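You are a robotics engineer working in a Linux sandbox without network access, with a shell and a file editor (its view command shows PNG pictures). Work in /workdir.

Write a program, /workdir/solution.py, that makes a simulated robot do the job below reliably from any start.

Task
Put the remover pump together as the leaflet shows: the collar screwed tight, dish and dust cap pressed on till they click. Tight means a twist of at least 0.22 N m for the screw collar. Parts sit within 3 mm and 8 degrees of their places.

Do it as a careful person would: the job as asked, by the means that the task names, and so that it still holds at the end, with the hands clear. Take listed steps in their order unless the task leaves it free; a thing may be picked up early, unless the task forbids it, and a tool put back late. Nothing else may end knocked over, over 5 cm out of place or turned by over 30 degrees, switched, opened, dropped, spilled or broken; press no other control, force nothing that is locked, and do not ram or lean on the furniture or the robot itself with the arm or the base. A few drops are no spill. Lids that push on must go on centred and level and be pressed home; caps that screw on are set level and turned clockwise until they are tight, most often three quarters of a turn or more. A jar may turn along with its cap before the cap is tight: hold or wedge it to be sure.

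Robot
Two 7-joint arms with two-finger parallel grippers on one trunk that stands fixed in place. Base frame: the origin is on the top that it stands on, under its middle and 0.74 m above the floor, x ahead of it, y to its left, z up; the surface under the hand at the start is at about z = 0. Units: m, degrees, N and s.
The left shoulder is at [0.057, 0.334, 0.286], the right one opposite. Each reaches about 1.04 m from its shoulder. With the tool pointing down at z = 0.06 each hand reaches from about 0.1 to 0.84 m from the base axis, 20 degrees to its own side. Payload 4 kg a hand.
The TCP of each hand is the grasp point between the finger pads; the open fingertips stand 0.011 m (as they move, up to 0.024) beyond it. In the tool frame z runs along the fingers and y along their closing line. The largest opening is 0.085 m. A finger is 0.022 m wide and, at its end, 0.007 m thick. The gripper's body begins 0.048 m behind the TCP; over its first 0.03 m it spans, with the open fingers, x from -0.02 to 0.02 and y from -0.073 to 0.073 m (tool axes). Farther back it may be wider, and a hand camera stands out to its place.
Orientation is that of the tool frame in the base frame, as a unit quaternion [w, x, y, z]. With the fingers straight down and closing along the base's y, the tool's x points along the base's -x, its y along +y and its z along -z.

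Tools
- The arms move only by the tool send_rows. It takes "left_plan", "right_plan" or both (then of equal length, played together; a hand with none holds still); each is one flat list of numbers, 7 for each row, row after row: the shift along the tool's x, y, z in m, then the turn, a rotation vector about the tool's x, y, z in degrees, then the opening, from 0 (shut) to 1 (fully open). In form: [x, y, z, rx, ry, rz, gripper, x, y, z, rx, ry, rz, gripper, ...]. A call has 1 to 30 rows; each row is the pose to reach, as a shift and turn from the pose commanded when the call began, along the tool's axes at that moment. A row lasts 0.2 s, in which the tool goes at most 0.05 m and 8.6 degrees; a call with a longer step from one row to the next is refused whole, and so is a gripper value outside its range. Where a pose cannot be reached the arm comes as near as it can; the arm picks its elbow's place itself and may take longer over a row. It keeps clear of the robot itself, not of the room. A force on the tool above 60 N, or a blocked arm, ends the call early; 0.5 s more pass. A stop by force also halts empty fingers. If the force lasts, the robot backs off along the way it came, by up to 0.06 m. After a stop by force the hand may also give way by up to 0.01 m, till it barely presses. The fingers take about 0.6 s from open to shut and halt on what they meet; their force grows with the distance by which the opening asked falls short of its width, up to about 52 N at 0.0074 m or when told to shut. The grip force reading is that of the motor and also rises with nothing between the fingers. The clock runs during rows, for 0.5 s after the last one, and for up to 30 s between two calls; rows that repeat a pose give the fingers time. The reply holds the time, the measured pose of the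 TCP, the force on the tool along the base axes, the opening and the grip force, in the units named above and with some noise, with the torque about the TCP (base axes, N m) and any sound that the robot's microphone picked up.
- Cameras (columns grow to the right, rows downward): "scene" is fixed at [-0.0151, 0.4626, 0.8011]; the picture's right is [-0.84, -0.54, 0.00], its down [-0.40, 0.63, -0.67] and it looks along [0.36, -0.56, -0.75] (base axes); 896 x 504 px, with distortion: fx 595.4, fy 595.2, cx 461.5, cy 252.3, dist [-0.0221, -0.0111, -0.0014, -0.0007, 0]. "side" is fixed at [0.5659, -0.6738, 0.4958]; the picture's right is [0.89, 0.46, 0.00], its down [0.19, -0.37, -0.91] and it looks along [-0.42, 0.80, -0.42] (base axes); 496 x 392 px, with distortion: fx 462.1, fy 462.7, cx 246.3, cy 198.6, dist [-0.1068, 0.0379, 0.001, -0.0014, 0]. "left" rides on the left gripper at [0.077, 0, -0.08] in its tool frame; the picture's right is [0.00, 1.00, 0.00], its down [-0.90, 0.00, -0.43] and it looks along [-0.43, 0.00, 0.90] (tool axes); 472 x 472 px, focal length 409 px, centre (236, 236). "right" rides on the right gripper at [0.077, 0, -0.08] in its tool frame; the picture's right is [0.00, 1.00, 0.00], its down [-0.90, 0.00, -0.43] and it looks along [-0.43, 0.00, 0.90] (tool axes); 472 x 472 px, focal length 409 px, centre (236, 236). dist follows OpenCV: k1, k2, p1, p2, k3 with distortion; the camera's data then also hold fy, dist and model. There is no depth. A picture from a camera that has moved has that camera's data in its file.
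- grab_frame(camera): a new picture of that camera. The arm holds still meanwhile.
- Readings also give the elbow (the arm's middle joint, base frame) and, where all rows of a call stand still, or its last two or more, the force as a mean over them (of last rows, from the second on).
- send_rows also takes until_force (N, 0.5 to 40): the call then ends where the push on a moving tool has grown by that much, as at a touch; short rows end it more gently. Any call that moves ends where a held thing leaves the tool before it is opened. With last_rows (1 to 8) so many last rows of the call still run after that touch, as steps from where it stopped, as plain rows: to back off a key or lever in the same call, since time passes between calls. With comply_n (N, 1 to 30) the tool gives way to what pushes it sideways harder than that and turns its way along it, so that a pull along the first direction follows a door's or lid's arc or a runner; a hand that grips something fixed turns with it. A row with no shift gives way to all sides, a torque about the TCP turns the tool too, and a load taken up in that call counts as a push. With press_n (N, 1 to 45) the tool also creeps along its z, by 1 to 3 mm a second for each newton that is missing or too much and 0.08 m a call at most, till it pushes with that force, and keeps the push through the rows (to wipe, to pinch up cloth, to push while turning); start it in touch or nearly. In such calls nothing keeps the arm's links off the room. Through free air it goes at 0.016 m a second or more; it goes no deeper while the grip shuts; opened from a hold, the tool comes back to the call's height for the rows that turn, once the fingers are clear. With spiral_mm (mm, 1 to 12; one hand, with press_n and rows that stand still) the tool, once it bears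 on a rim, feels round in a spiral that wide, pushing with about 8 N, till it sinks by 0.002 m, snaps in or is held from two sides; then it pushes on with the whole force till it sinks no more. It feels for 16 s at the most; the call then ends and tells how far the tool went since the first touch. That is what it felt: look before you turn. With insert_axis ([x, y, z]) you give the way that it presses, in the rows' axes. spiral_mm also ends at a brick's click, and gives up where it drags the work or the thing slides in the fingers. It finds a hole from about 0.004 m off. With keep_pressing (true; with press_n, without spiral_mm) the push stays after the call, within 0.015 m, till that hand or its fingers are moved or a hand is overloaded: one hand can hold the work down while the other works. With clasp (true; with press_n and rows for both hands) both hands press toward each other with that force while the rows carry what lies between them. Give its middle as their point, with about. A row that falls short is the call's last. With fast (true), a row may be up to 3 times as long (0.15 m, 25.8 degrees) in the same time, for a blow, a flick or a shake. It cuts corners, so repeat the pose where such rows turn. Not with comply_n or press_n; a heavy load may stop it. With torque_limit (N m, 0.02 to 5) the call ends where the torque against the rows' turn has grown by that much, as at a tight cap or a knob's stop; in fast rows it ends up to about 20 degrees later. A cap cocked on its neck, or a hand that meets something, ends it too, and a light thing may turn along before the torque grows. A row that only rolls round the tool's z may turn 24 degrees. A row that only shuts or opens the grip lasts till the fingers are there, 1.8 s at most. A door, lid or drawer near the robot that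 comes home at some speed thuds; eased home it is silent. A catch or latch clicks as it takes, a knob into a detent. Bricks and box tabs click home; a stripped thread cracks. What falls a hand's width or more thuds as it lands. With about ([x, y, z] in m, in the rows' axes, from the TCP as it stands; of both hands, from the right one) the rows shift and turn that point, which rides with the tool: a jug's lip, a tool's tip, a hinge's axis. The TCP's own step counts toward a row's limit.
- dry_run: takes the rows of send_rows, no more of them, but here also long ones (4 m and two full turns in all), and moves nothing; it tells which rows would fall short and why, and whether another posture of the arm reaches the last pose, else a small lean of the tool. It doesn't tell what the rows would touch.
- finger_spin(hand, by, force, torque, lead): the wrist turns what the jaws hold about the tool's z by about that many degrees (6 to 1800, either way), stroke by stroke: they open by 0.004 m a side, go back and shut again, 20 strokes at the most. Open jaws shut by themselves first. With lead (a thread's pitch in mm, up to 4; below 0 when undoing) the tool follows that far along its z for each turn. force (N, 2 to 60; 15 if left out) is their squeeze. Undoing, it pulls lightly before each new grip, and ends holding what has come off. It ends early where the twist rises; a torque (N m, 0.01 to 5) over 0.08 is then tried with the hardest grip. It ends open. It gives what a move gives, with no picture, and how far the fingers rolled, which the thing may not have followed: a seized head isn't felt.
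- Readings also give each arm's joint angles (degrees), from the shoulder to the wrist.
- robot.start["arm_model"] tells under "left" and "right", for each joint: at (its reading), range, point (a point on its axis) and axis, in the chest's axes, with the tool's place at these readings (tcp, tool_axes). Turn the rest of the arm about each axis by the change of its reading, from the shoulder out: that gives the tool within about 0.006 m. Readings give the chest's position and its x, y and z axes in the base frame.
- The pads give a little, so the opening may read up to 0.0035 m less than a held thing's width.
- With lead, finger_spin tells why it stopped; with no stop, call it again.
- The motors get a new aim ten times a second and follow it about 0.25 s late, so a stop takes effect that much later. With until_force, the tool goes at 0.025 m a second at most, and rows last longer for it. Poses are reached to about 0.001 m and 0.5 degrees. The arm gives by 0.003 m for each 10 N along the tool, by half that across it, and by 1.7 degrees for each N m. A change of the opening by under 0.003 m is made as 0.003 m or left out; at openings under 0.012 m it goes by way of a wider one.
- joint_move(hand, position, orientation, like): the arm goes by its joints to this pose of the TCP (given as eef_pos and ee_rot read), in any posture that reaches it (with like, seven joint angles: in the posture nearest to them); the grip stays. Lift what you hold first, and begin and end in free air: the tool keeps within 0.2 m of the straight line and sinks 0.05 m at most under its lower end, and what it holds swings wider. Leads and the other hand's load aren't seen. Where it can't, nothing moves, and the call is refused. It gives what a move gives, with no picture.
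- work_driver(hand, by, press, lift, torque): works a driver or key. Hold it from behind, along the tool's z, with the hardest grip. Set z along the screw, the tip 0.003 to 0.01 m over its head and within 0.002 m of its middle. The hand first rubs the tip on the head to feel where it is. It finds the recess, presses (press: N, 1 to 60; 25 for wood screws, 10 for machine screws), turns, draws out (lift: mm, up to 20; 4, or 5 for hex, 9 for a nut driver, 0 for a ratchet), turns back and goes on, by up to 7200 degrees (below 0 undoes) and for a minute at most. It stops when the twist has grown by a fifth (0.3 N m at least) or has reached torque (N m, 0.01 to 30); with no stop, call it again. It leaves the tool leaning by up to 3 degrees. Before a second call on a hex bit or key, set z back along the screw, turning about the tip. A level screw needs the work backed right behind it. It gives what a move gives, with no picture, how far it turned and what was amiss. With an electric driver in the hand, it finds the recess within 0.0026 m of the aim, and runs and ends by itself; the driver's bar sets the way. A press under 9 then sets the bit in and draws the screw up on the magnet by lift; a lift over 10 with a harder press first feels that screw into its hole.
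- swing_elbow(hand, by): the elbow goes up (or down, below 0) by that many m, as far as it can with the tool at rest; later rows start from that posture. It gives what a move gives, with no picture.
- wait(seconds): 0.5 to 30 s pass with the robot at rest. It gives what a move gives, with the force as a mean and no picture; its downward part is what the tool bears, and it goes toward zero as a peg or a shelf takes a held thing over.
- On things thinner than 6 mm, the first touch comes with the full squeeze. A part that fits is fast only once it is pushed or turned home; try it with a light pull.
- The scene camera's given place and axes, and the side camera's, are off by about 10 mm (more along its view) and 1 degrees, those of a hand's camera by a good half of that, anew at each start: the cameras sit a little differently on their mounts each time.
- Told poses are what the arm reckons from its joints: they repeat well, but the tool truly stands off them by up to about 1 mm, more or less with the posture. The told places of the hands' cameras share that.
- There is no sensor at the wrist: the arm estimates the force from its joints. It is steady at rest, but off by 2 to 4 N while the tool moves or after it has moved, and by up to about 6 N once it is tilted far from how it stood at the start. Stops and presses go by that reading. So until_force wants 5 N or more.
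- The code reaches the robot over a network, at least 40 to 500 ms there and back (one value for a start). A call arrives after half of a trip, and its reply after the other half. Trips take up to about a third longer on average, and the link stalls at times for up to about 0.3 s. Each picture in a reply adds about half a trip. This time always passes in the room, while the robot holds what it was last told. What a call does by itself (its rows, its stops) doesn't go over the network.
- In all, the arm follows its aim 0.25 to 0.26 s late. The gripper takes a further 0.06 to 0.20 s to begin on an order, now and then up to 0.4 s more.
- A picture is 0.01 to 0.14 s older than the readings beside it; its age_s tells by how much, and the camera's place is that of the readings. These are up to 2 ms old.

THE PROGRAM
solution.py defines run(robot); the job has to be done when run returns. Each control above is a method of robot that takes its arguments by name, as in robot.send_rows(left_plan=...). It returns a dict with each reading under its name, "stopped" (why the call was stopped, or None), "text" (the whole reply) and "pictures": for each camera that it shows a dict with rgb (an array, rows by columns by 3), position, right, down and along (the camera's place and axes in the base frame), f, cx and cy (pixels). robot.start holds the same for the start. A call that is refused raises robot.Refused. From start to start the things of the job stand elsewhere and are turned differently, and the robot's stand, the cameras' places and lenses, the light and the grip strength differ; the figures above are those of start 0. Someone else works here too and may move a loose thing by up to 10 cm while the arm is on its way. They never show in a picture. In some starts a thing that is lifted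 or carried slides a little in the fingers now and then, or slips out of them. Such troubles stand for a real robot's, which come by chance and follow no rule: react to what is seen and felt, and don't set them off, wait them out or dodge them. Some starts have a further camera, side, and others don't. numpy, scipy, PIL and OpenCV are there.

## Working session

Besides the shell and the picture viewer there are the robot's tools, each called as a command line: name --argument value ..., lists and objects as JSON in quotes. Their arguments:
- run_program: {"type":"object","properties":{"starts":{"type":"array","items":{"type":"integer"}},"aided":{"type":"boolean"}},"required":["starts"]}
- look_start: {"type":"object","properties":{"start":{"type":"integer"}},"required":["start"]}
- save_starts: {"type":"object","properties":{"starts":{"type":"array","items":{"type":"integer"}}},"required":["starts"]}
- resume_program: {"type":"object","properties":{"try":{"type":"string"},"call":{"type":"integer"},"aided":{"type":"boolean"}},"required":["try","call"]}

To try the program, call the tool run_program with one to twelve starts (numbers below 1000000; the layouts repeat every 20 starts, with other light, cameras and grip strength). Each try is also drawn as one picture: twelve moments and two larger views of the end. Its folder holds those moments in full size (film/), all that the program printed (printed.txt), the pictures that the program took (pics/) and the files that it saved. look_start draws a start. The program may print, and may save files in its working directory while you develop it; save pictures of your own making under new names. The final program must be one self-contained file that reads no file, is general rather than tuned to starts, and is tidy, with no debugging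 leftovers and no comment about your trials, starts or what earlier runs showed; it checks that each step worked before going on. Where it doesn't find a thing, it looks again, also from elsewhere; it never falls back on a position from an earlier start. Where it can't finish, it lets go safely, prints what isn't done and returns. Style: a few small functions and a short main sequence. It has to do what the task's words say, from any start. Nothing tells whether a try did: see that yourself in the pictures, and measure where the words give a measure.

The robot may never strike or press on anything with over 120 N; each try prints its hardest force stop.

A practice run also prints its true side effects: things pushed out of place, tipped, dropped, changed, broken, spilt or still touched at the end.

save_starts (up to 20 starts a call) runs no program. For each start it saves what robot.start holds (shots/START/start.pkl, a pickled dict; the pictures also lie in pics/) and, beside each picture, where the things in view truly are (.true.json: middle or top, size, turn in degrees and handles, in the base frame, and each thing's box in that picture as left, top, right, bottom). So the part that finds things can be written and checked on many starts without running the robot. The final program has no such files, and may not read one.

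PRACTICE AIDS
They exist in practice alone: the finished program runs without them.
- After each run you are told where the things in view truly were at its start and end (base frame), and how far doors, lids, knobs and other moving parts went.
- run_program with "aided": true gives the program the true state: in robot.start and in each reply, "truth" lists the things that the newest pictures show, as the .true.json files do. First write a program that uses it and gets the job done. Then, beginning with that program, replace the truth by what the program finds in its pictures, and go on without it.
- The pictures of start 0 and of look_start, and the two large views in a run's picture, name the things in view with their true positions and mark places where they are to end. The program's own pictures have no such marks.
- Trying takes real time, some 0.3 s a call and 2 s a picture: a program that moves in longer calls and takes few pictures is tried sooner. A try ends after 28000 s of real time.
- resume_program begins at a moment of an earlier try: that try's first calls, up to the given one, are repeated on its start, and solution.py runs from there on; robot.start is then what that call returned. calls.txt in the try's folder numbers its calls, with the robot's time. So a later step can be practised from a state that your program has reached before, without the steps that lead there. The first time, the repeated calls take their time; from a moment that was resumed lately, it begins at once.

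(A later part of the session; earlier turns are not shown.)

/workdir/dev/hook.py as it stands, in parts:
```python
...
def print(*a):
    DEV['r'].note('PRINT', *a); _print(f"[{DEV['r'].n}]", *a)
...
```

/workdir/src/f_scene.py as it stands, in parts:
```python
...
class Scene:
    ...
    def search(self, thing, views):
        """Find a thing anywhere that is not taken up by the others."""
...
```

```bash
cd /workdir && ls runs/037_start316 runs/037_start316/pics | head -80; head -70 runs/037_start316/calls.txt | cut -c1-220; cat dev/ov.py; cat dev/t; cat dev/tr.sh
```

```text
runs/037_start316:
calls.txt
film
film.png
pics
printed.txt
solution.py

runs/037_start316/pics:
000_left.json
000_left.png
000_right.json
000_right.png
000_scene.json
000_scene.png
000_side.json
000_side.png
010_left.json
010_left.png
013_left.json
013_left.png
015_left.json
015_left.png
018_left.json
018_left.png
022_left.json
022_left.png
026_right.json
026_right.png
029_right.json
029_right.png
031_right.json
031_right.png
034_right.json
034_right.png
038_right.json
038_right.png
042_right.json
042_right.png
045_right.json
045_right.png
051_right.json
051_right.png
058_right.json
058_right.png
060_right.json
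060_right.png
074_right.json
074_right.png
076_right.json
076_right.png
080_right.json
080_right.png
083_right.json
083_right.png
092_left.json
092_left.png
095_left.json
095_left.png
104_left.json
104_left.png
106_left.json
106_left.png
114_left.json
114_left.png
117_left.json
117_left.png
120_left.json
120_left.png
122_left.json
122_left.png
128_left.json
128_left.png
135_left.json
135_left.png
137_left.json
137_left.png
143_right.json
143_right.png
145_right.json
1 1.2 s send_rows
2 5.8 s joint_move
3 6.6 s send_rows
4 7.5 s send_rows
5 12.2 s joint_move
6 13.1 s send_rows
7 16.1 s send_rows
8 16.2 s grab_frame
9 18.6 s send_rows
10 18.7 s grab_frame
11 20.2 s send_rows
12 20.3 s grab_frame
13 24.0 s send_rows
14 24.1 s grab_frame
15 28.8 s send_rows
16 29.8 s send_rows
17 29.9 s grab_frame
18 36.5 s send_rows
19 39.5 s send_rows
20 39.6 s grab_frame
21 41.9 s send_rows
22 42.0 s grab_frame
23 43.5 s send_rows
24 43.6 s grab_frame
25 47.3 s send_rows
26 47.4 s grab_frame
27 52.9 s send_rows
28 53.9 s send_rows
29 54.0 s grab_frame
30 84.2 s dry_run
31 86.6 s send_rows
32 86.7 s grab_frame
33 91.8 s send_rows
34 91.9 s grab_frame
35 94.4 s send_rows
36 96.2 s send_rows
37 96.4 s dry_run
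38 98.6 s send_rows
39 98.7 s grab_frame
40 99.9 s send_rows
41 101.6 s send_rows
42 103.2 s send_rows
43 104.2 s send_rows
44 105.5 s send_rows
45 105.7 s grab_frame
46 106.8 s send_rows
47 106.9 s grab_frame
48 107.4 s dry_run
49 108.7 s send_rows
50 109.5 s send_rows
51 112.3 s send_rows
52 114.7 s send_rows
53 117.1 s send_rows
54 118.3 s send_rows
55 119.9 s send_rows
56 120.7 s send_rows
57 121.5 s send_rows
58 122.8 s send_rows
59 122.9 s grab_frame
60 124.0 s send_rows
61 124.2 s grab_frame
62 124.8 s dry_run
63 127.5 s send_rows
64 127.6 s grab_frame
65 131.7 s send_rows
66 131.8 s grab_frame
67 134.4 s send_rows
68 136.2 s send_rows
69 136.4 s dry_run
70 141.0 s send_rows
import sys,glob,cv2,numpy as np
d,cols,sc=sys.argv[1],int(sys.argv[2]),float(sys.argv[3]); ims=[]
for f in sorted(glob.glob(d+'/o*.jpg')):
    n=int(f.split('/')[-1][1:4])
    if len(sys.argv)>4 and not any(int(s.split('-')[0])<=n<=int(s.split('-')[-1]) for s in sys.argv[4:]): continue
    im=cv2.imread(f)[:,-708:]; ims.append(cv2.resize(im,None,fx=sc,fy=sc,interpolation=cv2.INTER_AREA))
h,w=ims[0].shape[:2]; M=np.zeros((-(-len(ims)//cols)*h,cols*w,3),np.uint8)
for k,i in enumerate(ims): M[k//cols*h:k//cols*h+h,k%cols*w:k%cols*w+w]=i
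cv2.imwrite('/workdir/v/a.png',M)
#!/bin/bash
/workdir/dev/tr.sh $1 $2 $3 300 | sed -e 's/ M=\[[^]]*\]//' -e 's/, / /g' -e "s/'press_n'/pn/" -e 's/stopped in row [0-9]* ([a-z]* hand)//' | cut -c1-${4:-170}
#!/bin/bash
# tr.sh DIR from to : compact trace
awk -v a=$2 -v b=$3 '{ if ($1 ~ /^[0-9]+$/) n=$1; if (n>=a && n<=b) print }' /workdir/runs/$1/trace.txt | grep -v " picture \|every row is in reach" | sed -e 's/ q=\[.*//' -e 's/; the commanded pose.*//' -e "s/the force on the tool changed by as much as was asked/FORCE/" -e 's/ t=[0-9.]*//' -e 's/true_tilt/tt/' -e "s/'until_force'/uf/" | cut -c1-${4:-210}
```

View /workdir/runs/037_start316/film.png

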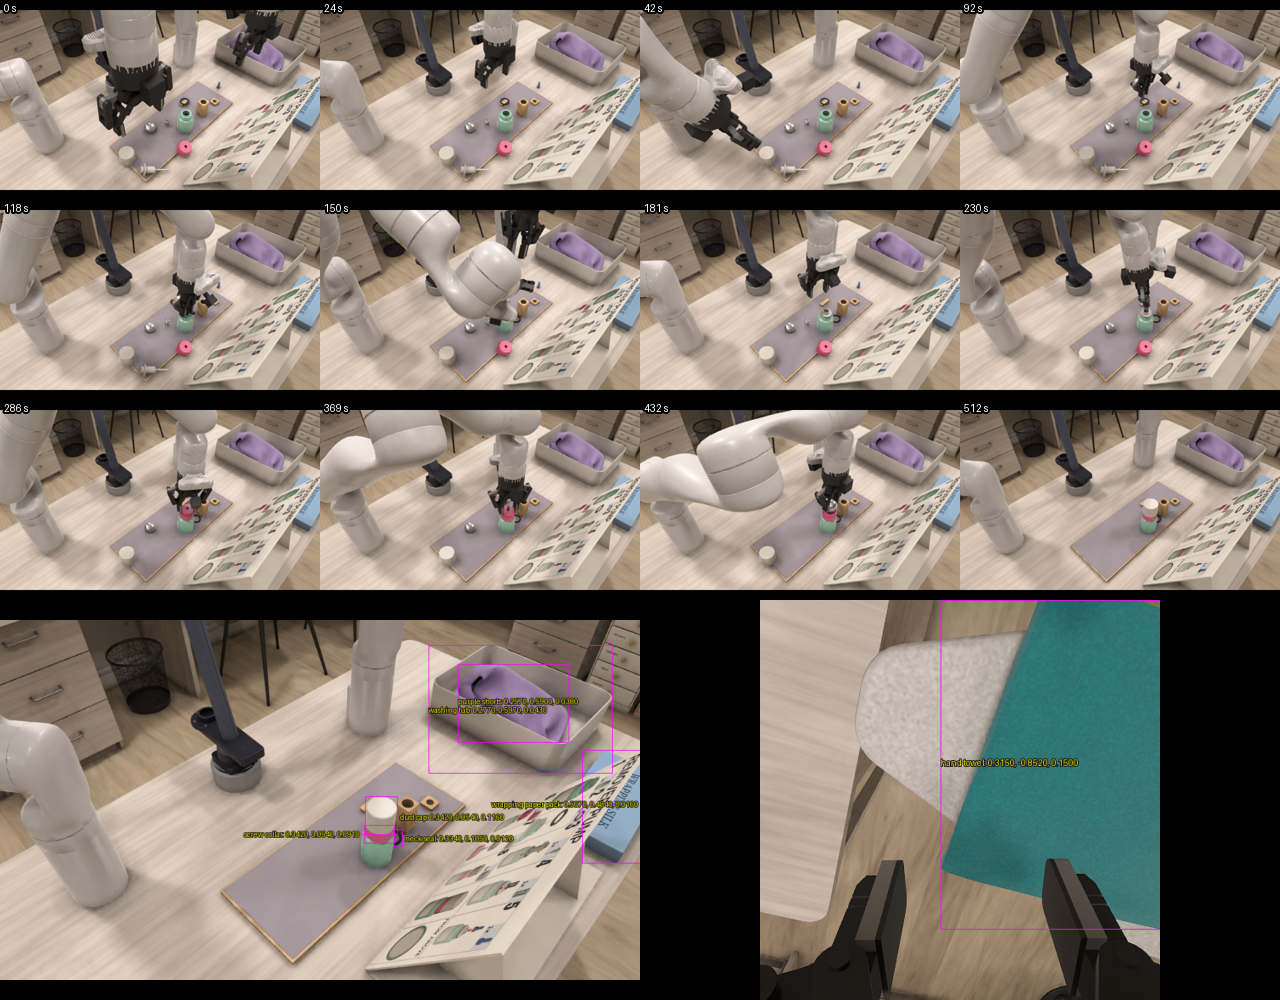

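```bash
cd /workdir && cat dev/pics.py; cat dev/lib.py; cat dev/spy.py; cat dev/hook.py
```

```text
import sys,pickle,cv2,numpy as np
d,cols,sc=sys.argv[1],int(sys.argv[2]),float(sys.argv[3]); sel=sys.argv[4:]
L=pickle.load(open(d+'/log.pkl','rb')); ims=[]
import re
for o in L:
    n=int(re.match(r'\d+',o['name']).group())
    if sel and not any(int(s.split('-')[0])<=n<=int(s.split('-')[-1]) for s in sel): continue
    for c,p in o['pictures'].items():
        if 'jpg' in p: p['rgb']=cv2.imdecode(p['jpg'],1)
        im=cv2.resize(p['rgb'][...,::-1],(int(472*sc),int(472*sc*p['rgb'].shape[0]/p['rgb'].shape[1])),interpolation=cv2.INTER_AREA if sc<1 else cv2.INTER_CUBIC); cv2.putText(im,o['name']+' '+c[0],(3,14),0,.5,(0,0,255)); ims.append(im)
h=w=int(472*sc); M=np.zeros((-(-len(ims)//cols)*h,cols*w,3),np.uint8)
for k,i in enumerate(ims): M[k//cols*h:k//cols*h+i.shape[0],k%cols*w:k%cols*w+i.shape[1]]=i
cv2.imwrite('/workdir/v/a.png',M)
import glob,pickle,json,sys,time
for _f in sorted(glob.glob('/workdir/src/[a-y]_*.py')): exec(compile(open(_f).read(),_f,'exec'))
def load(f):
    L=pickle.load(open(f,'rb'))
    for o in L:
        for p in o['pictures'].values():
            if 'jpg' in p: p['rgb']=cv2.imdecode(p['jpg'],1)
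    return L
def views(f,h,mount):
    out=[]
    for o in load(f):
        if h in o['pictures']:
            s=o['state']; tool=frame(s[h+'_eef_pos'],Rotation.from_quat(np.roll(s[h+'_ee_rot'],-1)).as_matrix())
            v=View(o['pictures'][h],mount,tool,s[h+'_grip_width']); v.rgb=o['pictures'][h]['rgb']; v.name=o.get('name'); v.o=o; out.append(v)
    return out
def truth(s):
    T={}
    for f in glob.glob(f'/workdir/shots/{s%20}/pics/*.true.json'):
        for t in json.load(open(f))['things']: T[t['name'].split()[-1]]=t
    return T
def vtruth(V):
    return {t['name'].split()[-1]:t for v in V for t in v.o.get('truth',[])}
def overlay(v,things,sc=3,crop=None,col=(0,0,255)):
    im=cv2.resize(v.rgb[...,::-1],None,fx=sc,fy=sc,interpolation=cv2.INTER_CUBIC)
    for k,(sh,pose) in enumerate(things):
        _,px,_=v.outline(sh,pose,things[:k]+things[k+1:])
        for p in px: cv2.circle(im,tuple(int(x) for x in ((p+.5)*sc-.5)*16),12,col,-1,cv2.LINE_AA,4)
    if crop is not None:
        c,r=crop; c=np.int32((v.project(np.array(c))+.5)*sc); r=int(r*sc)
        im=cv2.copyMakeBorder(im,2000,2000,2000,2000,0); c=np.clip(c,-1000,2400)+2000; im=im[c[1]-r:c[1]+r,c[0]-r:c[0]+r].copy()
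    cv2.putText(im,str(v.name),(3,14),0,.5,(0,255,255)); return im
def mont(ims,cols,f='v/a.png'):
    h=max(i.shape[0] for i in ims); w=max(i.shape[1] for i in ims)
    M=np.zeros((-(-len(ims)//cols)*h,cols*w,3),np.uint8)
    for k,i in enumerate(ims): M[k//cols*h:k//cols*h+i.shape[0],k%cols*w:k%cols*w+i.shape[1]]=i
    cv2.imwrite(f,M)
np.set_printoptions(precision=2,suppress=True,linewidth=170)
STARTS=[21,23,26,27,28,29,30,33,36,37]


# ---- development only
import pickle, sys, time, builtins
np.set_printoptions(precision=2,suppress=True,linewidth=200)
class Spy:
    def __init__(s,robot):
        s.r=robot; s.start=robot.start; s.Refused=robot.Refused; s.log=[]; s.last=robot.start; s.f=open('trace.txt','w'); s.n=0
        s.truth=robot.start.get('truth'); s.tag=''
    def T(s,n):
        for t in s.truth:
            if n in t['name'] and 'leaflet' not in t['name']: return t
    def note(s,*a):
        builtins.print('##',*a,file=s.f); s.f.flush()
    def __getattr__(s,name):
        def f(**kw):
            o=getattr(s.r,name)(**kw); s.n+=1
            if 'truth' in o: s.truth=o['truth']
            if name=='grab_frame':
                o['state']={k:v for k,v in s.last.items() if k!='pictures'}; o['name']=f'{s.n}{s.tag}'; s.log.append(o)
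                s.f.write(f'{s.n} picture {kw["camera"]} {s.tag}\n')
            elif 'time' in o:
                s.last=o; h=kw.get('hand') or ('left' if 'left_plan' in kw else 'right')
                std=('time','left_','right_','chest','left joints','right joints')
                extra=[l for l in o['text'].split('\n') if not l.startswith(std)]
                opt={k:v for k,v in kw.items() if not k.endswith('_plan') and k not in('hand','position','orientation','like')}
                s.f.write(f"{s.n} {h[0]} t={o['time']} p={np.round(np.array(o[h+'_eef_pos'])*1e3,1).tolist()} F={o[h+'_force']} M={o[h+'_moment']} w={o[h+'_grip_width']*1e3:.1f}/{o[h+'_grip_force']} {opt or ''} {extra or ''} q={[int(x) for x in o[h+'_joint angles']]}\n".replace(', ',' '))
            else: s.f.write(f"{s.n} {name} {o['text']}\n")
            s.f.flush(); return o
        return f
    def save(s):
        for o in s.log:
            for p in o['pictures'].values(): p['jpg']=cv2.imencode('.jpg',p.pop('rgb'),[1,96,cv2.IMWRITE_JPEG_SAMPLING_FACTOR,cv2.IMWRITE_JPEG_SAMPLING_FACTOR_444])[1]
        pickle.dump(s.log,open('log.pkl','wb'))


# ---- development only
import os, traceback
_run, _fit, _agreement, _sight, _best = run, fit, agreement, sight, Scene.best
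DEV = {}
def _names(sh):
    for n, s in dict(board=BOARD, leaflet=LEAFLET, seal=SEAL, barrel=BARREL, spring=SPRING, plunger=PLUNGER, collar=COLLAR, dish=DISH, cap=CAP).items():
        if s is sh: return n
    return 'bottle'
def _err(sh, p):
    n = _names(sh); r = DEV['r']
    t = r.truth and n not in ('board', 'leaflet') and r.T(n)
    if not t: return ''
    c = middle(BOTTLE if n == 'bottle' else sh, p)
    return f" err={np.round((c - t['centre']) * 1e3, 1).tolist()} true_tilt={t['tilt']}"
def _draw(views, things, tag):
    ims = []
    for v in views[-2:]:
        im = cv2.resize(v.rgb[..., ::-1], None, fx=1.5, fy=1.5, interpolation=cv2.INTER_CUBIC)
        for k, (sh, pose) in enumerate(things):
            for p in v.outline(sh, pose, things[:k] + things[k + 1:])[1]:
                cv2.circle(im, tuple(int(x) for x in ((p + .5) * 1.5 - .5) * 16), 12, (0, 0, 255) if k == 0 else (0, 255, 255), -1, cv2.LINE_AA, 4)
        cv2.putText(im, f'{v.n} {tag}', (3, 18), 0, .6, (255, 0, 255), 2); ims.append(im)
    cv2.imwrite(f'o{views[-1].n:03d}_{tag}.jpg', np.hstack(ims))
def fit(things, views, *a, **k):
    out = _fit(things, views, *a, **k); who = sys._getframe(1).f_code.co_name
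    if 'measure' in (sys._getframe(2).f_code.co_name, sys._getframe(3).f_code.co_name): who = 'measure'
    if who in ('measure', 'take'):
        _report(who, things, out, views)
    elif who == 'sight' or who == '<listcomp>' and sys._getframe(2).f_code.co_name == 'sight': DEV['pending'].append((things, out))
    return out
def sight(scene, part, guesses, freedom, views):
    DEV['pending'] = []; pose = None
    try:
        pose = _sight(scene, part, guesses, freedom, views); return pose
    finally:
        ev = [evidence((part.shape, o[1]), (t[0][0], o[0]), views) for t, o in DEV['pending']]
        k = int(np.argmax([e - .1 * (i > 0) for i, e in enumerate(ev)])); t, o = DEV['pending'][k]
        _report('sight', t, o, views, 'k=%d ev=%s' % (k, np.round(ev, 2)))
def _report(who, things, out, views, extra=''):
    if True:
        placed = [(t[0], p) for t, p in zip(things, out)]
        for i, (sh, p) in enumerate(placed):
            DEV['r'].note(who, _names(sh), np.round(p[:3, 3] * 1e3, 1).tolist(), 'tilt %.1f' % angle(p[:3, 2], Z), 'moved', np.round((p - things[i][1])[:3, 3] * 1e3, 1).tolist(), 'agr %.2f' % _agreement(sh, p, views, placed[:i] + placed[i + 1:]), _err(sh, p), extra if i else '')
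        if len(views) <= 2:
            _draw(views, placed, _names(placed[-1][0]))
            DEV['fits'].append(dict(who=who, views=[v.n for v in views], mount=views[-1].mount.copy(), things=[(_names(t[0]), getattr(t[0], 'sections', None), t[1], t[2], p) for t, p in zip(things, out)]))
_look = Hand.look
def look(self):
    v = _look(self); v.rgb = DEV['r'].log[-1]['pictures'][self.name]['rgb']; v.n = DEV['r'].n; return v
Hand.look = look
_search = Scene.search
def search(self, thing, views):
    t = time.process_time(); _search(self, thing, views)
    DEV['r'].note('search', thing.name, '%.1fs' % (time.process_time() - t), *(('NOT FOUND',) if thing.pose is None else (np.round(thing.pose[:3, 3] * 1e3, 1).tolist(), 'tilt %.0f' % angle(thing.pose[:3, 2], Z), 'agr %.2f' % _agreement(thing.shape, thing.pose, views), _err(thing.shape, thing.pose))))
Scene.search = search
def best(self, options, obstacles, back):
    t = time.process_time(); o = _best(self, options, obstacles, back); h = o.hand
    DEV['r'].note('best', sys._getframe(1).f_code.co_name, len(options), h.name, 'cost %.1f strain %.1f' % (o.cost, h.strain(o.tool)), 'span %.2f' % np.linalg.norm(h.wrist(o.tool)), np.round(np.hstack(h.posture(o.tool))).tolist(), 'gaps', np.round(np.minimum(gaps(o.tool, o.opening, obstacles), .099) * 1e3).astype(int).tolist(), o.grip and o.grip.pitch, '%.1fs' % (time.process_time() - t))
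    return o
Scene.best = best
_cal = Scene.calibrate
def calibrate(self, hand, views):
    try: _cal(self, hand, views)
    finally: DEV['r'].note('calibrate', hand.name, '%.2f %.2f' % (_agreement(BOARD, self.board.pose, views), _agreement(BOTTLE, self.bottle.pose, views)), np.round(hand.mount[:3, 3] * 1e3, 1), np.round(turn_of(hand.mount), 2), _err(BOTTLE, self.bottle.pose))
Scene.calibrate = calibrate
_print = print
def print(*a):
    DEV['r'].note('PRINT', *a); _print(f"[{DEV['r'].n}]", *a)
_init = Scene.__init__
def init(self, *a):
    _init(self, *a); DEV['scene'] = self
Scene.__init__ = init
def run(robot):
    DEV['r'] = r = Spy(robot); DEV['fits'] = []
    try: _run(r)
    except Exception: _print(traceback.format_exc()[-900:])
    finally:
        r.save(); pickle.dump(dict(fits=DEV['fits'], mounts={h.name: h.mount for h in DEV['scene'].hands}), open('fits.pkl', 'wb'))
```

```bash
cd /workdir && cat > dev/pp.py <<'E'
import sys,glob,cv2,numpy as np
d,cols,sc=sys.argv[1],int(sys.argv[2]),float(sys.argv[3]); ims=[]
for f in sorted(glob.glob(d+'/pics/*_[lr]*.png')):
    n=int(f.split('/')[-1][:3].strip('_')) if False else int(f.split('/')[-1].split('_')[0])
    if len(sys.argv)>4 and not any(int(s.split('-')[0])<=n<=int(s.split('-')[-1]) for s in sys.argv[4:]): continue
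    im=cv2.resize(cv2.imread(f),None,fx=sc,fy=sc,interpolation=cv2.INTER_AREA); cv2.putText(im,f.split('/')[-1][:6],(3,14),0,.5,(0,0,255)); ims.append((n,im))
ims=[i for n,i in sorted(ims,key=lambda t:t[0])]
h,w=ims[0].shape[:2]; M=np.zeros((-(-len(ims)//cols)*h,cols*w,3),np.uint8)
for k,i in enumerate(ims): M[k//cols*h:k//cols*h+h,k%cols*w:k%cols*w+w]=i
cv2.imwrite('/workdir/v/a.png',M)
E
python3 dev/pp.py runs/037_start316 4 .8 42-76; cat runs/037_start316/pics/051_right.json
```

```text
{"position": [0.4121, 0.04, 0.2015], "right": [0.1189, -0.993, 0.0023], "down": [-0.8969, -0.1064, 0.4292], "along": [-0.426, -0.0531, -0.9032], "f": 408.9, "cx": 236.0, "cy": 236.0, "age_s": 0.114}
```

View /workdir/v/a.png

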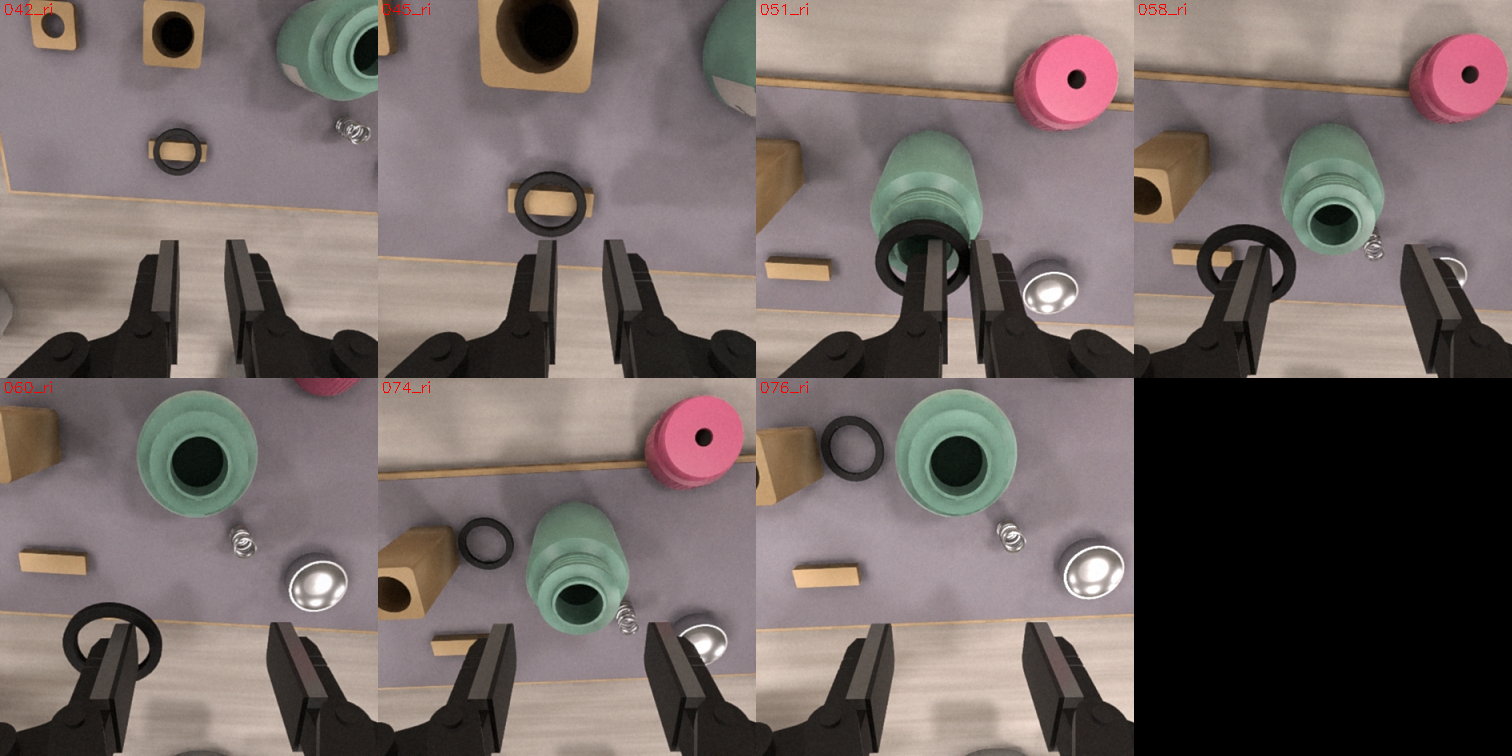

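```bash
cd /workdir && ls runs/037_start312/pics/*.png | sed 's/.*\///' | head -30 | tr '\n' ' '; sed -n 28,50p runs/037_start312/calls.txt | tr '\n' ';'; python3 dev/pp.py runs/037_start312 5 .6 40-80; cp v/a.png v/b.png; ls runs/037_start317/pics/*.png | sed 's/.*\///;s/.png//' | sort -n | tr '\n' ' '; python3 dev/pp.py runs/037_start317 5 .6 40-80
```

```text
000_left.png 000_right.png 000_scene.png 000_side.png 010_left.png 013_left.png 015_left.png 018_left.png 022_left.png 026_right.png 029_right.png 031_right.png 034_right.png 038_right.png 042_right.png 045_right.png 058_left.png 060_left.png 062_left.png 067_right.png 070_right.png 072_right.png 076_left.png 078_left.png 081_left.png 084_right.png 087_right.png 089_right.png 093_left.png 095_left.png 28 63.9 s send_rows;29 64.3 s grab_frame;30 95.0 s dry_run;31 96.5 s send_rows;32 97.0 s grab_frame;33 101.6 s send_rows;34 102.0 s grab_frame;35 105.1 s send_rows;36 107.1 s send_rows;37 107.5 s dry_run;38 109.0 s send_rows;39 114.3 s send_rows;40 115.4 s send_rows;41 119.0 s joint_move;42 120.1 s send_rows;43 124.2 s send_rows;44 124.8 s grab_frame;45 126.8 s send_rows;46 127.2 s grab_frame;47 129.2 s send_rows;48 129.7 s grab_frame;49 134.6 s send_rows;50 138.7 s send_rows;000_left 000_right 000_scene 000_side 010_left 013_left 015_left 018_left 022_left 026_right 029_right 031_right 034_right 038_right 042_right 045_right 058_left 060_left 062_left 067_right 070_right 072_right 094_left 097_left 099_left 103_right 105_right 107_right 129_left 131_left 134_left 137_right 139_right 142_right 204_left 206_left 208_left 211_right 214_right 216_right 265_left 267_left 269_left 272_right 274_right 277_right 339_left 341_left 343_left 346_right 349_right 351_right 414_left 416_left 418_left 421_right 423_right 425_right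 450_left 452_left 454_left 458_right 460_right 462_right 520_left 522_left 524_left 528_right 530_right 532_right 593_left 595_left 597_left 601_right 603_right 605_right 664_left 666_left 668_left 671_right 673_right 675_right 694_right 696_right 707_left 709_left 711_left 715_right 717_right 719_right 727_left 729_left 731_left 734_right 736_right 738_right 741_right 743_right 751_left 753_left 755_left 759_right 761_right 763_right 767_right 769_right 774_right 776_right 782_right 784_right 
```

View /workdir/v/b.png

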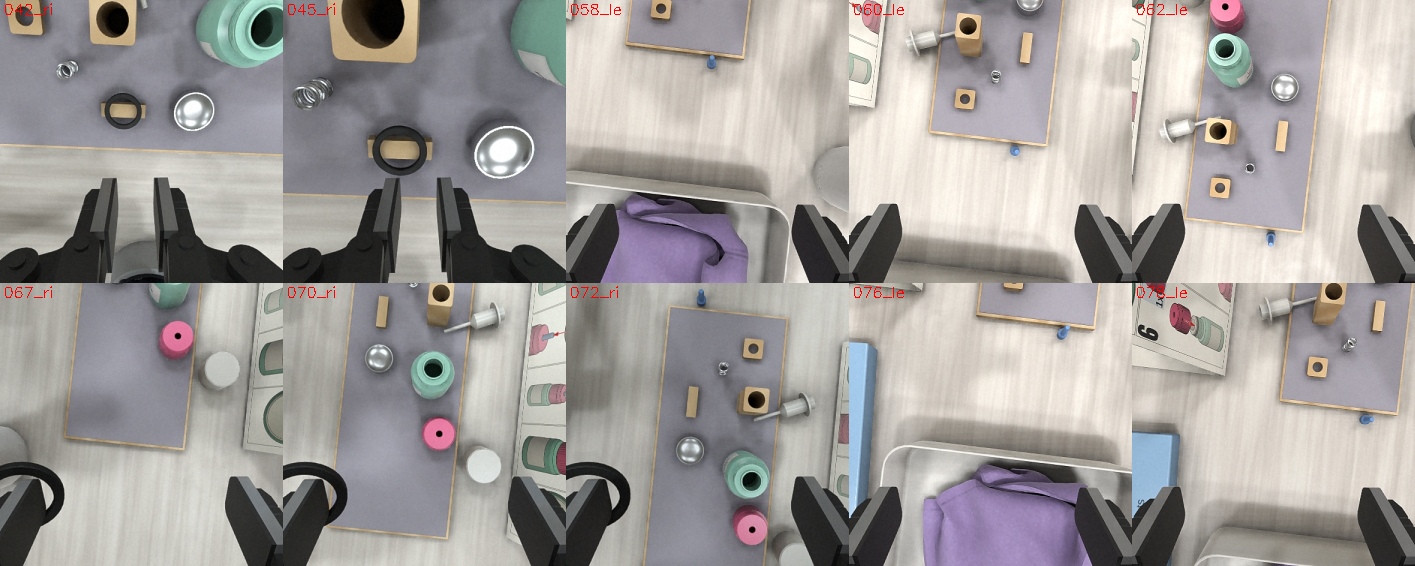

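View /workdir/v/a.png

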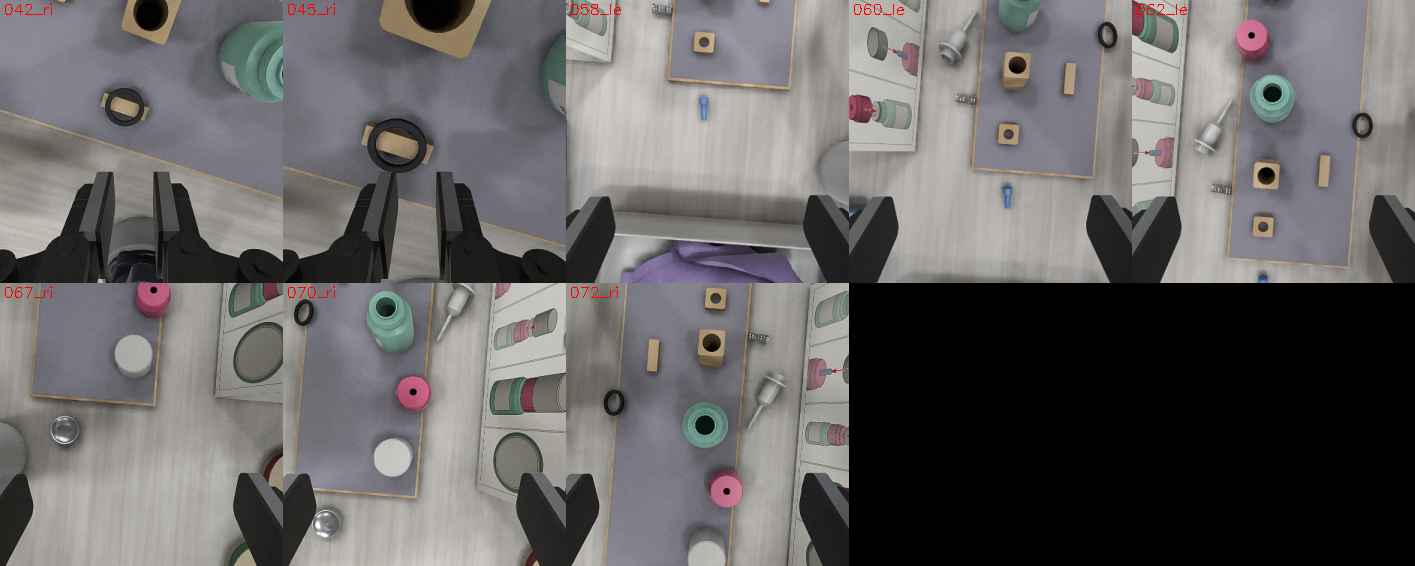

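```bash
cd /workdir && python3 - <<'E'
import glob,re
for f in sorted(glob.glob('runs/03[0-6]*/trace.txt')+glob.glob('runs/02[6-9]*/trace.txt')):
    L=open(f).read().split('\n'); out=[]; on=False
    for l in L:
        if l.startswith('## best pick') : last=l
        if l.startswith('## take seal'): on=True; out.append('|'+re.search(r'\[[^]]*\]',last)[0].replace('.0','').replace(' ','')); k=0
        if on and re.match(r'\d+ [lr] ',l):
            w=re.search(r'w=([\d.]+)/([\d.]+)',l); k+=1
            if k>1: out.append(w[1]+'/'+w[2].split('.')[0])
            if k>2 and float(w[1])>13: on=False
        if on and 'PRINT' in l: out.append('SLIP' if 'slip' in l else 'TR'); on=False
    if out: print(f[5:-10],' '.join(out))
E
ls runs | sed 's/_.*//' | uniq -c | tr '\n' ' '; head -c 1500 dev/x1.py; grep -l -i seal dev/[ex]*.py
```

```text
026_start46 |[0,0,0,-163,-88] 10.1/9 10.1/10 10.1/9 10.1/9 18.4/0
026_start56 |[0,0,0,-179,-100] 9.6/28 9.6/28 9.6/28 9.6/28 9.6/28 18.0/0
026_start57 |[0,0,0,-173,-99] 9.6/27 9.6/28 9.6/27 9.6/27 9.6/27 17.6/0
026_start61 |[0,0,0,-169,-93] 9.5/27 9.5/27 9.5/26 9.5/27 17.7/0
026_start64 |[0,0,0,-177,-89] 9.6/13 9.6/13 9.6/13 9.6/13 17.9/0
026_start65 |[0,0,0,-164,-88] 9.6/26 9.6/27 9.6/26 9.6/27 18.0/0
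026_start68 |[0,0,0,-167,-95] 9.9/11 9.9/11 9.9/11 9.9/12 9.9/12 18.3/0
026_start72 |[0,0,0,-180,-95] 9.7/11 9.7/12 9.7/12 9.7/12 9.7/11 18.1/0
026_start73 |[0,0,0,-174,-101] 9.6/15 9.6/15 9.6/15 9.6/14 18.0/0
026_start74 |[0,0,0,-182,-103] 9.7/27 9.7/28 9.7/27 9.7/28 18.0/0
026_start75 |[0,0,0,-180,-100] 9.5/26 9.5/26 9.5/26 9.5/25 17.8/0
026_start78 |[0,0,0,-183,-99] 9.5/26 9.5/27 9.5/26 9.5/26 18.0/0
027_start61 |[0,0,0,-171,-95] 9.5/24 9.2/23 9.2/23 9.2/22 17.7/0
027_start65 |[0,0,0,-172,-97] 9.6/13 9.6/12 9.6/11 9.6/12 9.6/12 18.0/0
027_start73 |[0,0,0,-163,-89] 9.6/24 9.6/24 9.6/24 9.6/24 18.0/0
027_start80 |[0,0,0,-169,-89] 10.0/11 9.7/11 9.7/11 9.7/10 17.3/0
027_start82 |[0,0,0,-183,-101] 9.5/22 6.5/0 SLIP |[-12,-0,0,-89,1] 7.5/0 17.7/0 |[0,0,0,-95,-1] 9.5/21 9.5/21 9.5/21 9.5/21 18.0/0
027_start83 |[0,0,0,-28,49] 9.6/10 9.6/10 9.6/10 9.6/10 17.3/0
027_start87 |[0,0,0,-176,-100] 9.9/11 9.9/11 9.9/12 9.9/12 17.6/0
027_start88 |[0,0,0,-160,-88] 9.9/10 9.9/9 9.9/10 9.9/10 9.9/9 17.5/0
027_start91 |[0,0,0,-163,-88] 9.5/12 9.5/11 9.5/11 9.5/12 9.5/12 17.2/0
027_start99 |[0,0,0,-165,-90] 9.6/24 9.6/23 9.6/23 9.6/23 9.6/23 17.5/0
031_start101 |[0,0,0,-169,-92] 10.0/12 10.0/11 9.7/11 10.0/12 18.1/0
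031_start102 |[0,0,0,-176,-93] 10.0/13 10.0/13 10.0/13 10.0/12 18.0/0
031_start109 |[0,0,0,-176,-95] 9.9/15 9.9/16 9.9/15 9.9/15 18.0/0
031_start110 |[0,0,0,-177,-99] 9.7/25 9.7/25 9.7/24 9.7/25 18.1/0
031_start113 |[0,0,0,-162,-88] 9.9/12 9.9/12 9.9/12 9.9/12 18.5/0
031_start86 |[0,0,0,-163,-89] 9.5/24 9.5/24 9.5/24 9.5/23 17.9/0
031_start93 |[0,0,0,-176,-103] 9.7/9 9.7/9 9.7/9 9.7/9 18.1/0
031_start97 |[0,0,0,-177,-103] 9.5/8 9.5/8 9.5/8 9.5/7 17.3/0
033_start210 |[0,0,0,-169,-91] 9.6/25 6.8/0 SLIP |[0,0,0,131,47] 9.6/22 9.6/22 9.6/22 9.6/21 18.0/0
033_start211 |[0,0,0,-169,-95] 9.6/31 9.6/31 9.6/32 9.6/31 17.5/0
033_start212 |[0,0,0,-180,-95] 9.6/28 9.6/28 9.6/28 9.6/28 17.7/0
033_start213 |[0,0,0,-162,-88] 9.7/27 9.7/27 9.7/27 9.7/26 17.5/0
033_start214 |[0,0,0,-173,-94] 9.6/27 9.6/27 9.6/27 9.6/27 17.5/0
033_start215 |[0,0,0,-180,-100] 9.2/29 6.0/0 SLIP |[0,0,0,-134,-53] 9.6/27 9.6/27 9.6/27 9.6/27 17.6/0
033_start216 |[0,0,0,-173,-95] 9.6/22 9.6/22 9.6/22 9.6/21 18.0/0
033_start217 |[0,0,0,-169,-95] 9.5/27 9.5/26 9.5/26 9.5/26 9.5/26 17.7/0
033_start218 |[0,0,0,-184,-101] 9.6/24 9.6/23 9.6/24 9.6/24 18.1/0
033_start219 |[0,0,0,-172,-98] 9.6/22 9.6/22 9.6/22 9.6/22 9.6/22 17.3/0
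033_start233 |[0,0,0,-163,-89] 9.7/25 9.7/25 9.7/25 9.7/25 9.7/24 17.9/0
033_start253 |[0,0,0,-173,-100] 9.5/13 9.5/14 9.5/14 9.5/13 17.3/0
036_start220 |[0,0,0,-173,-94] 9.7/27 TR
036_start223 |[0,0,0,-41,37] 10.1/10 TR
036_start224 |[0,0,0,-179,-91] 10.0/13 TR
036_start227 |[0,0,0,-169,-93] 9.5/10 TR
      1 002       1 003       1 004       4 005       1 006       1 007       1 008       1 009       1 010       1 011       1 012       1 013       1 014       1 015       1 016       1 017       1 018       1 019       1 020       1 021      10 022       3 023       3 024       8 025      12 026      10 027       1 028       1 029       1 030       8 031      10 032      12 033       4 034       5 035       6 036      10 037 def run(robot):
    r,L,R=setup(robot)
    try: main(r,L,R)
    finally: r.save()
def main(r,L,R):
    R.move(downward([.3,-.33,.28],-30))
    L.opening=.055
    seal=frame([.2352,.081,.018]); bottle=frame([.3256,.0014,.0105])
    g=downward(seal[:3,3]+Z*(fingertip(.036)-.0003),97)
    L.move(frame(Z*.1)@g); L.move(frame(Z*.03)@g)
    seal=fit([[SEAL,seal,FLAT]],[L.look()])[0]; pr(r,'seal',seal)
    g=downward(seal[:3,3]+Z*(fingertip(.036)-.0003),97); L.settle(g)
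    for w in (.041,.038,.035):
        L.grip(w)
    L.look()
    held=inverse(L.pose)@seal
    up(L,.11); v=L.look(); s=fit([[SEAL,L.pose@held,FREE]],[v])[0]; pr(r,'inhand',inverse(L.pose)@s); tr(r,'seal'); held=inverse(L.pose)@s
    L.move(downward(bottle[:3,3]+Z*.115,97)); v=L.look()
    bottle,s=fit([[BOTTLE,bottle,FLAT],[SEAL,L.pose@held,FREE]],[v]); pr(r,'bottle',bottle); pr(r,'seal',s)
    d=bottle[:3,3]-s[:3,3]; d[2]=0
    g=frame(d)@L.pose; L.settle(g)
    L.move(frame(-Z*.018)@L.aim,stride=.002,until_force=5); L.look(); tr(r,'seal')
    L.grip(.055); up(L,.03); L.look(); tr(r,'seal','bottle')
    # barrel
    up(L,.04)
    bar=frame([.2493,.2125,.0195])@swing(Z,[.93,-.29,.24])@frame([0,0,-.0435])
    a=bar[:3,2]; c=carry(bar,[0,0,.060]); yaw=np.degrees(np.arctan2(a[1],a[0]))
    g=downward(c+Z*(fingertip(.02)-.008),yaw); L.opening=.04
    L.move(frame(Z*.1)@g); L.move(frame(Z*.04)@g)
    bar=fit([[BARREL,bar,FREE]],[L.look()])[0]; pr(r,'bar',bar)
    c=carry(bar,[0,0,.060]); g=downward(c+Z*(fingertip(.02)-.dev/e2.py
dev/x1.py
dev/x2.py
dev/x3.py
dev/x4.py
dev/x5.py
dev/x6.py
```

```bash
cd /workdir && ls runs/003* runs/004* runs/005* -d; head -30 runs/003*/printed.txt | cut -c1-230; head -30 runs/003*/trace.txt | cut -c1-200;  cat dev/x2.py | head -40; cat dev/x3.py | head -50
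```

```text
runs/003_start0
runs/004_start0
runs/005_start0
runs/005_start3
runs/005_start6
runs/005_start8
right move [ 0.35 -0.35  0.3 ] err [-0.3  0.6 -0.4] 0.16 None [] 1.9
left move [0.313  0.2    0.2549] err [0.8 0.7 0.2] 0.18 None [] 4.0
left move [0.313  0.05   0.2549] err [ 0.4 -0.9 -0.5] 0.56 None [] 5.5
left move [0.2539 0.212  0.0925] err [-0.9  0.  -1.4] 0.41 None [] 7.5
left move [0.25   0.2081 0.0925] err [-0.2 -0.5  0.6] 0.5 None [] 11.4
left move [0.2811 0.212  0.0857] err [ 0.4  0.  -0.3] 0.35 None [] 14.6
left move [0.2299 0.16   0.0995] err [-0.5 -0.3  0.3] 0.43 None [] 16.1
left move [0.226  0.1561 0.0995] err [ 0.  -0.   0.5] 0.26 None [] 19.4
left move [0.2571 0.16   0.0927] err [-0.1  0.4 -0.2] 0.45 None [] 22.5
left move [0.2399 0.081  0.0935] err [-0.7 -0.5 -0.4] 0.34 None [] 23.9
left move [0.236  0.0771 0.0935] err [0.9 0.7 0.2] 0.18 None [] 27.1
left move [0.2671 0.081  0.0867] err [-0.3 -0.6 -0.3] 0.26 None [] 30.3
left move [0.25 0.2  0.25] err [0.4 0.4 0.4] 0.26 None [] 33.3
left move [0.3342 0.001  0.1504] err [ 0.8 -0.1 -0.9] 0.34 None [] 36.1
left move [0.3607 0.001  0.1409] err [-0.2  0.8  0.9] 0.42 None [] 37.8
left move [0.2957 0.001  0.1435] err [ 0.3 -0.8  0.1] 0.32 None [] 40.8
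left move [0.3039 0.0392 0.1337] err [ -4.9 -21.4   5.3] 34.02 None [] 42.7
left move [0.25 0.2  0.25] err [0.6 0.  0.7] 0.28 None [] 45.2
left move [0.372  0.103  0.1216] err [ 0.3 -0.2 -1.1] 0.16 None [] 47.7
left move [0.3 0.3 0.3] err [-0.3  0.9  0.9] 0.41 None [] 50.2
right move [ 0.3086 -0.107   0.1125] err [0.3 0.3 0.2] 0.26 None [] 52.5
right move [ 0.2674 -0.107   0.1012] err [ 0.2  0.  -0. ] 0.46 None [] 54.8
right move [ 0.3383 -0.107   0.1266] err [ 0.6 -0.7  1. ] 0.54 None [] 57.7
right move [ 0.2736 -0.05    0.1065] err [-0.7  0.7 -1. ] 0.47 None [] 59.2
right move [ 0.2324 -0.05    0.0952] err [ 0.8 -0.8 -0.3] 0.37 None [] 61.1
right move [ 0.3033 -0.05    0.1206] err [-0.3  1.  -0.7] 0.34 None [] 64.4
right move [0.2556 0.     0.1005] err [ 0.3 -0.2  0.9] 0.34 None [] 66.5
right move [0.2144 0.     0.0892] err [ 0.5  0.1 -0.2] 0.34 None [] 68.2
right move [0.2853 0.     0.1146] err [-0.2 -0.6  0.6] 0.47 None [] 70.6
right move [ 0.35 -0.3   0.36] err [ 2.   0.2 -0.7] 0.43 None [] 75.0
def run(robot):
    r,L,R=setup(robot)
    try: main(r,L,R)
    finally: r.save()
def park(h):
    g=downward([.3,h.side*.62,.28],h.side*(50+130)); h.move(g)
    h.call('joint_move',hand=h.name,position=g[:3,3].tolist(),orientation=np.roll(Rotation.from_matrix(g[:3,:3]).as_quat(),1).tolist(),like=[-50,10,0,108,0,62,50]); h.aim=g
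def main(r,L,R):
    park(R)
    L.opening=.055
    seal=frame([.2352,.081,.018]); bottle=frame([.3256,.0014,.0105])
    g=downward(seal[:3,3]+Z*(fingertip(.036)-.0003),97)
    L.move(frame(Z*.1)@g); L.move(frame(Z*.03)@g)
    seal=fit([[SEAL,seal,FLAT]],[L.look()])[0]; pr(r,'seal',seal)
    g=downward(seal[:3,3]+Z*(fingertip(.036)-.0003),97); L.settle(g)
    for w in (.037,.034,.031):
        L.grip(w); L.look()
    L.grip(.04); L.grip(.033)
    held=inverse(L.pose)@seal
    up(L,.11); v=L.look(); s=fit([[SEAL,L.pose@held,FREE]],[v])[0]; pr(r,'inhand',inverse(L.pose)@s); tr(r,'seal'); held=inverse(L.pose)@s
    L.move(downward(bottle[:3,3]+Z*.115,97)); v=L.look()
    bottle,s=fit([[BOTTLE,bottle,FLAT],[SEAL,L.pose@held,FREE]],[v]); pr(r,'bottle',bottle); pr(r,'seal',s)
    d=bottle[:3,3]-s[:3,3]; d[2]=0
    g=frame(d)@L.pose; L.settle(g)
    L.move(frame(-Z*.018)@L.aim,stride=.002,until_force=5); L.look(); tr(r,'seal')
    L.grip(.055); up(L,.03); L.look(); tr(r,'seal','bottle')
    # barrel
    up(L,.04)
    bar=frame([.2493,.2125,.0195])@swing(Z,[.93,-.29,.24])@frame([0,0,-.0435])
    a=bar[:3,2]; c=carry(bar,[0,0,.060]); yaw=np.degrees(np.arctan2(a[1],a[0]))
    g=downward(c+Z*(fingertip(.02)-.008),yaw); L.opening=.04
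    L.move(frame(Z*.1)@g); L.settle(g); L.grip(.017); held=inverse(L.pose)@bar
    up(L,.15)
    g=downward([.3,0,.2],270,[-50,0,0]); L.move(downward([.3,.1,.22],150)); L.move(g); 
    bar=L.pose@held; a=bar[:3,2]; R.opening=.045
    g=downward(carry(bar,[0,0,.079+fingertip(.02)]),-90,turn_of(swing(Z,a)))
    R.move(g@frame(-Z*.1)); R.move(g@frame(-Z*.025))
    b2=fit([[BARREL,bar,FREE]],[R.look()],(10,8,6,4,3,2,2))[0]; pr(r,'bar by right',b2)
    g=downward(carry(b2,[0,0,.079+fingertip(.02)]),-90,turn_of(swing(Z,b2[:3,2])))
    R.settle(g); R.grip(.016); held=inverse(R.pose)@b2
def main(r,L,R):
    if r.start['time']>100: return screw(r,L,R)
    L.opening=.048
    seal=frame([.2353,.0812,.018])
    def at(z,w,d=0): return downward(seal[:3,3]*[1,1,0]+Z*(z+fingertip(w)),97)@frame(Y*d)
    L.move(frame(Z*.1)@at(.015,.03))
    for w in (.033,.029,.025):
        L.move(at(.015,w)); L.grip(w); L.look(); up(L,.015); L.look(); tr(r,'seal'); L.move(at(.015,w),stride=.005); L.grip(.048)
    up(L,.02); seal=fit([[SEAL,seal,FLAT]],[L.look()])[0]; pr(r,'seal',seal)
    L.grip(.018); L.move(at(.028,.018,.0132)); L.look(); L.move(at(.0185,.018,.0132),stride=.002,until_force=6); L.look()
    L.grip(.011); L.look(); L.grip(.007); L.look(); up(L,.015); L.look(); tr(r,'seal')
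def screw(r,L,R):
    L.opening=.04
    def st(): L.look(); tr(r,'collar','bottle','barrel','plunger')
    L.send([L.aim]*8,press_n=12); L.aim=L.pose; st()
    L.send([L.aim@turn(Z*a) for a in range(8,81,8)],press_n=20,torque_limit=.3); L.aim=L.pose; st()
    for k in range(3):
        L.call('finger_spin',hand='left',by=360,force=15,torque=.3,lead=3); L.aim=L.pose; st()head: cannot open 'runs/003*/trace.txt' for reading: No such file or directory
```

```bash
cd /workdir && for d in runs/00[6-9]* runs/01*; do echo "== $d: $(grep -c . $d/printed.txt) $(grep -i -m1 'seal' $d/printed.txt | cut -c1-80)"; done; grep -l "033,.029,.025" runs/0[01]*/solution.py;  grep -l "037,.034,.031" runs/0[01]*/solution.py
```

```text
== runs/006_start0: 0 
== runs/007_start0: 0 
== runs/008_start0: 7 
== runs/009_start0: 7 
== runs/010_start0: 0 
== runs/011_start0: 0 
== runs/012_start0: 0 
== runs/013_start0: 0 
== runs/014_start0: 0 
== runs/015_start0: 0 
== runs/016_start0: 0 
== runs/017_start0: 0 
== runs/018_start0: 0 
== runs/019_start0: 0 
runs/008_start0/solution.py
runs/009_start0/solution.py
runs/010_start0/solution.py
runs/011_start0/solution.py
runs/007_start0/solution.py
```

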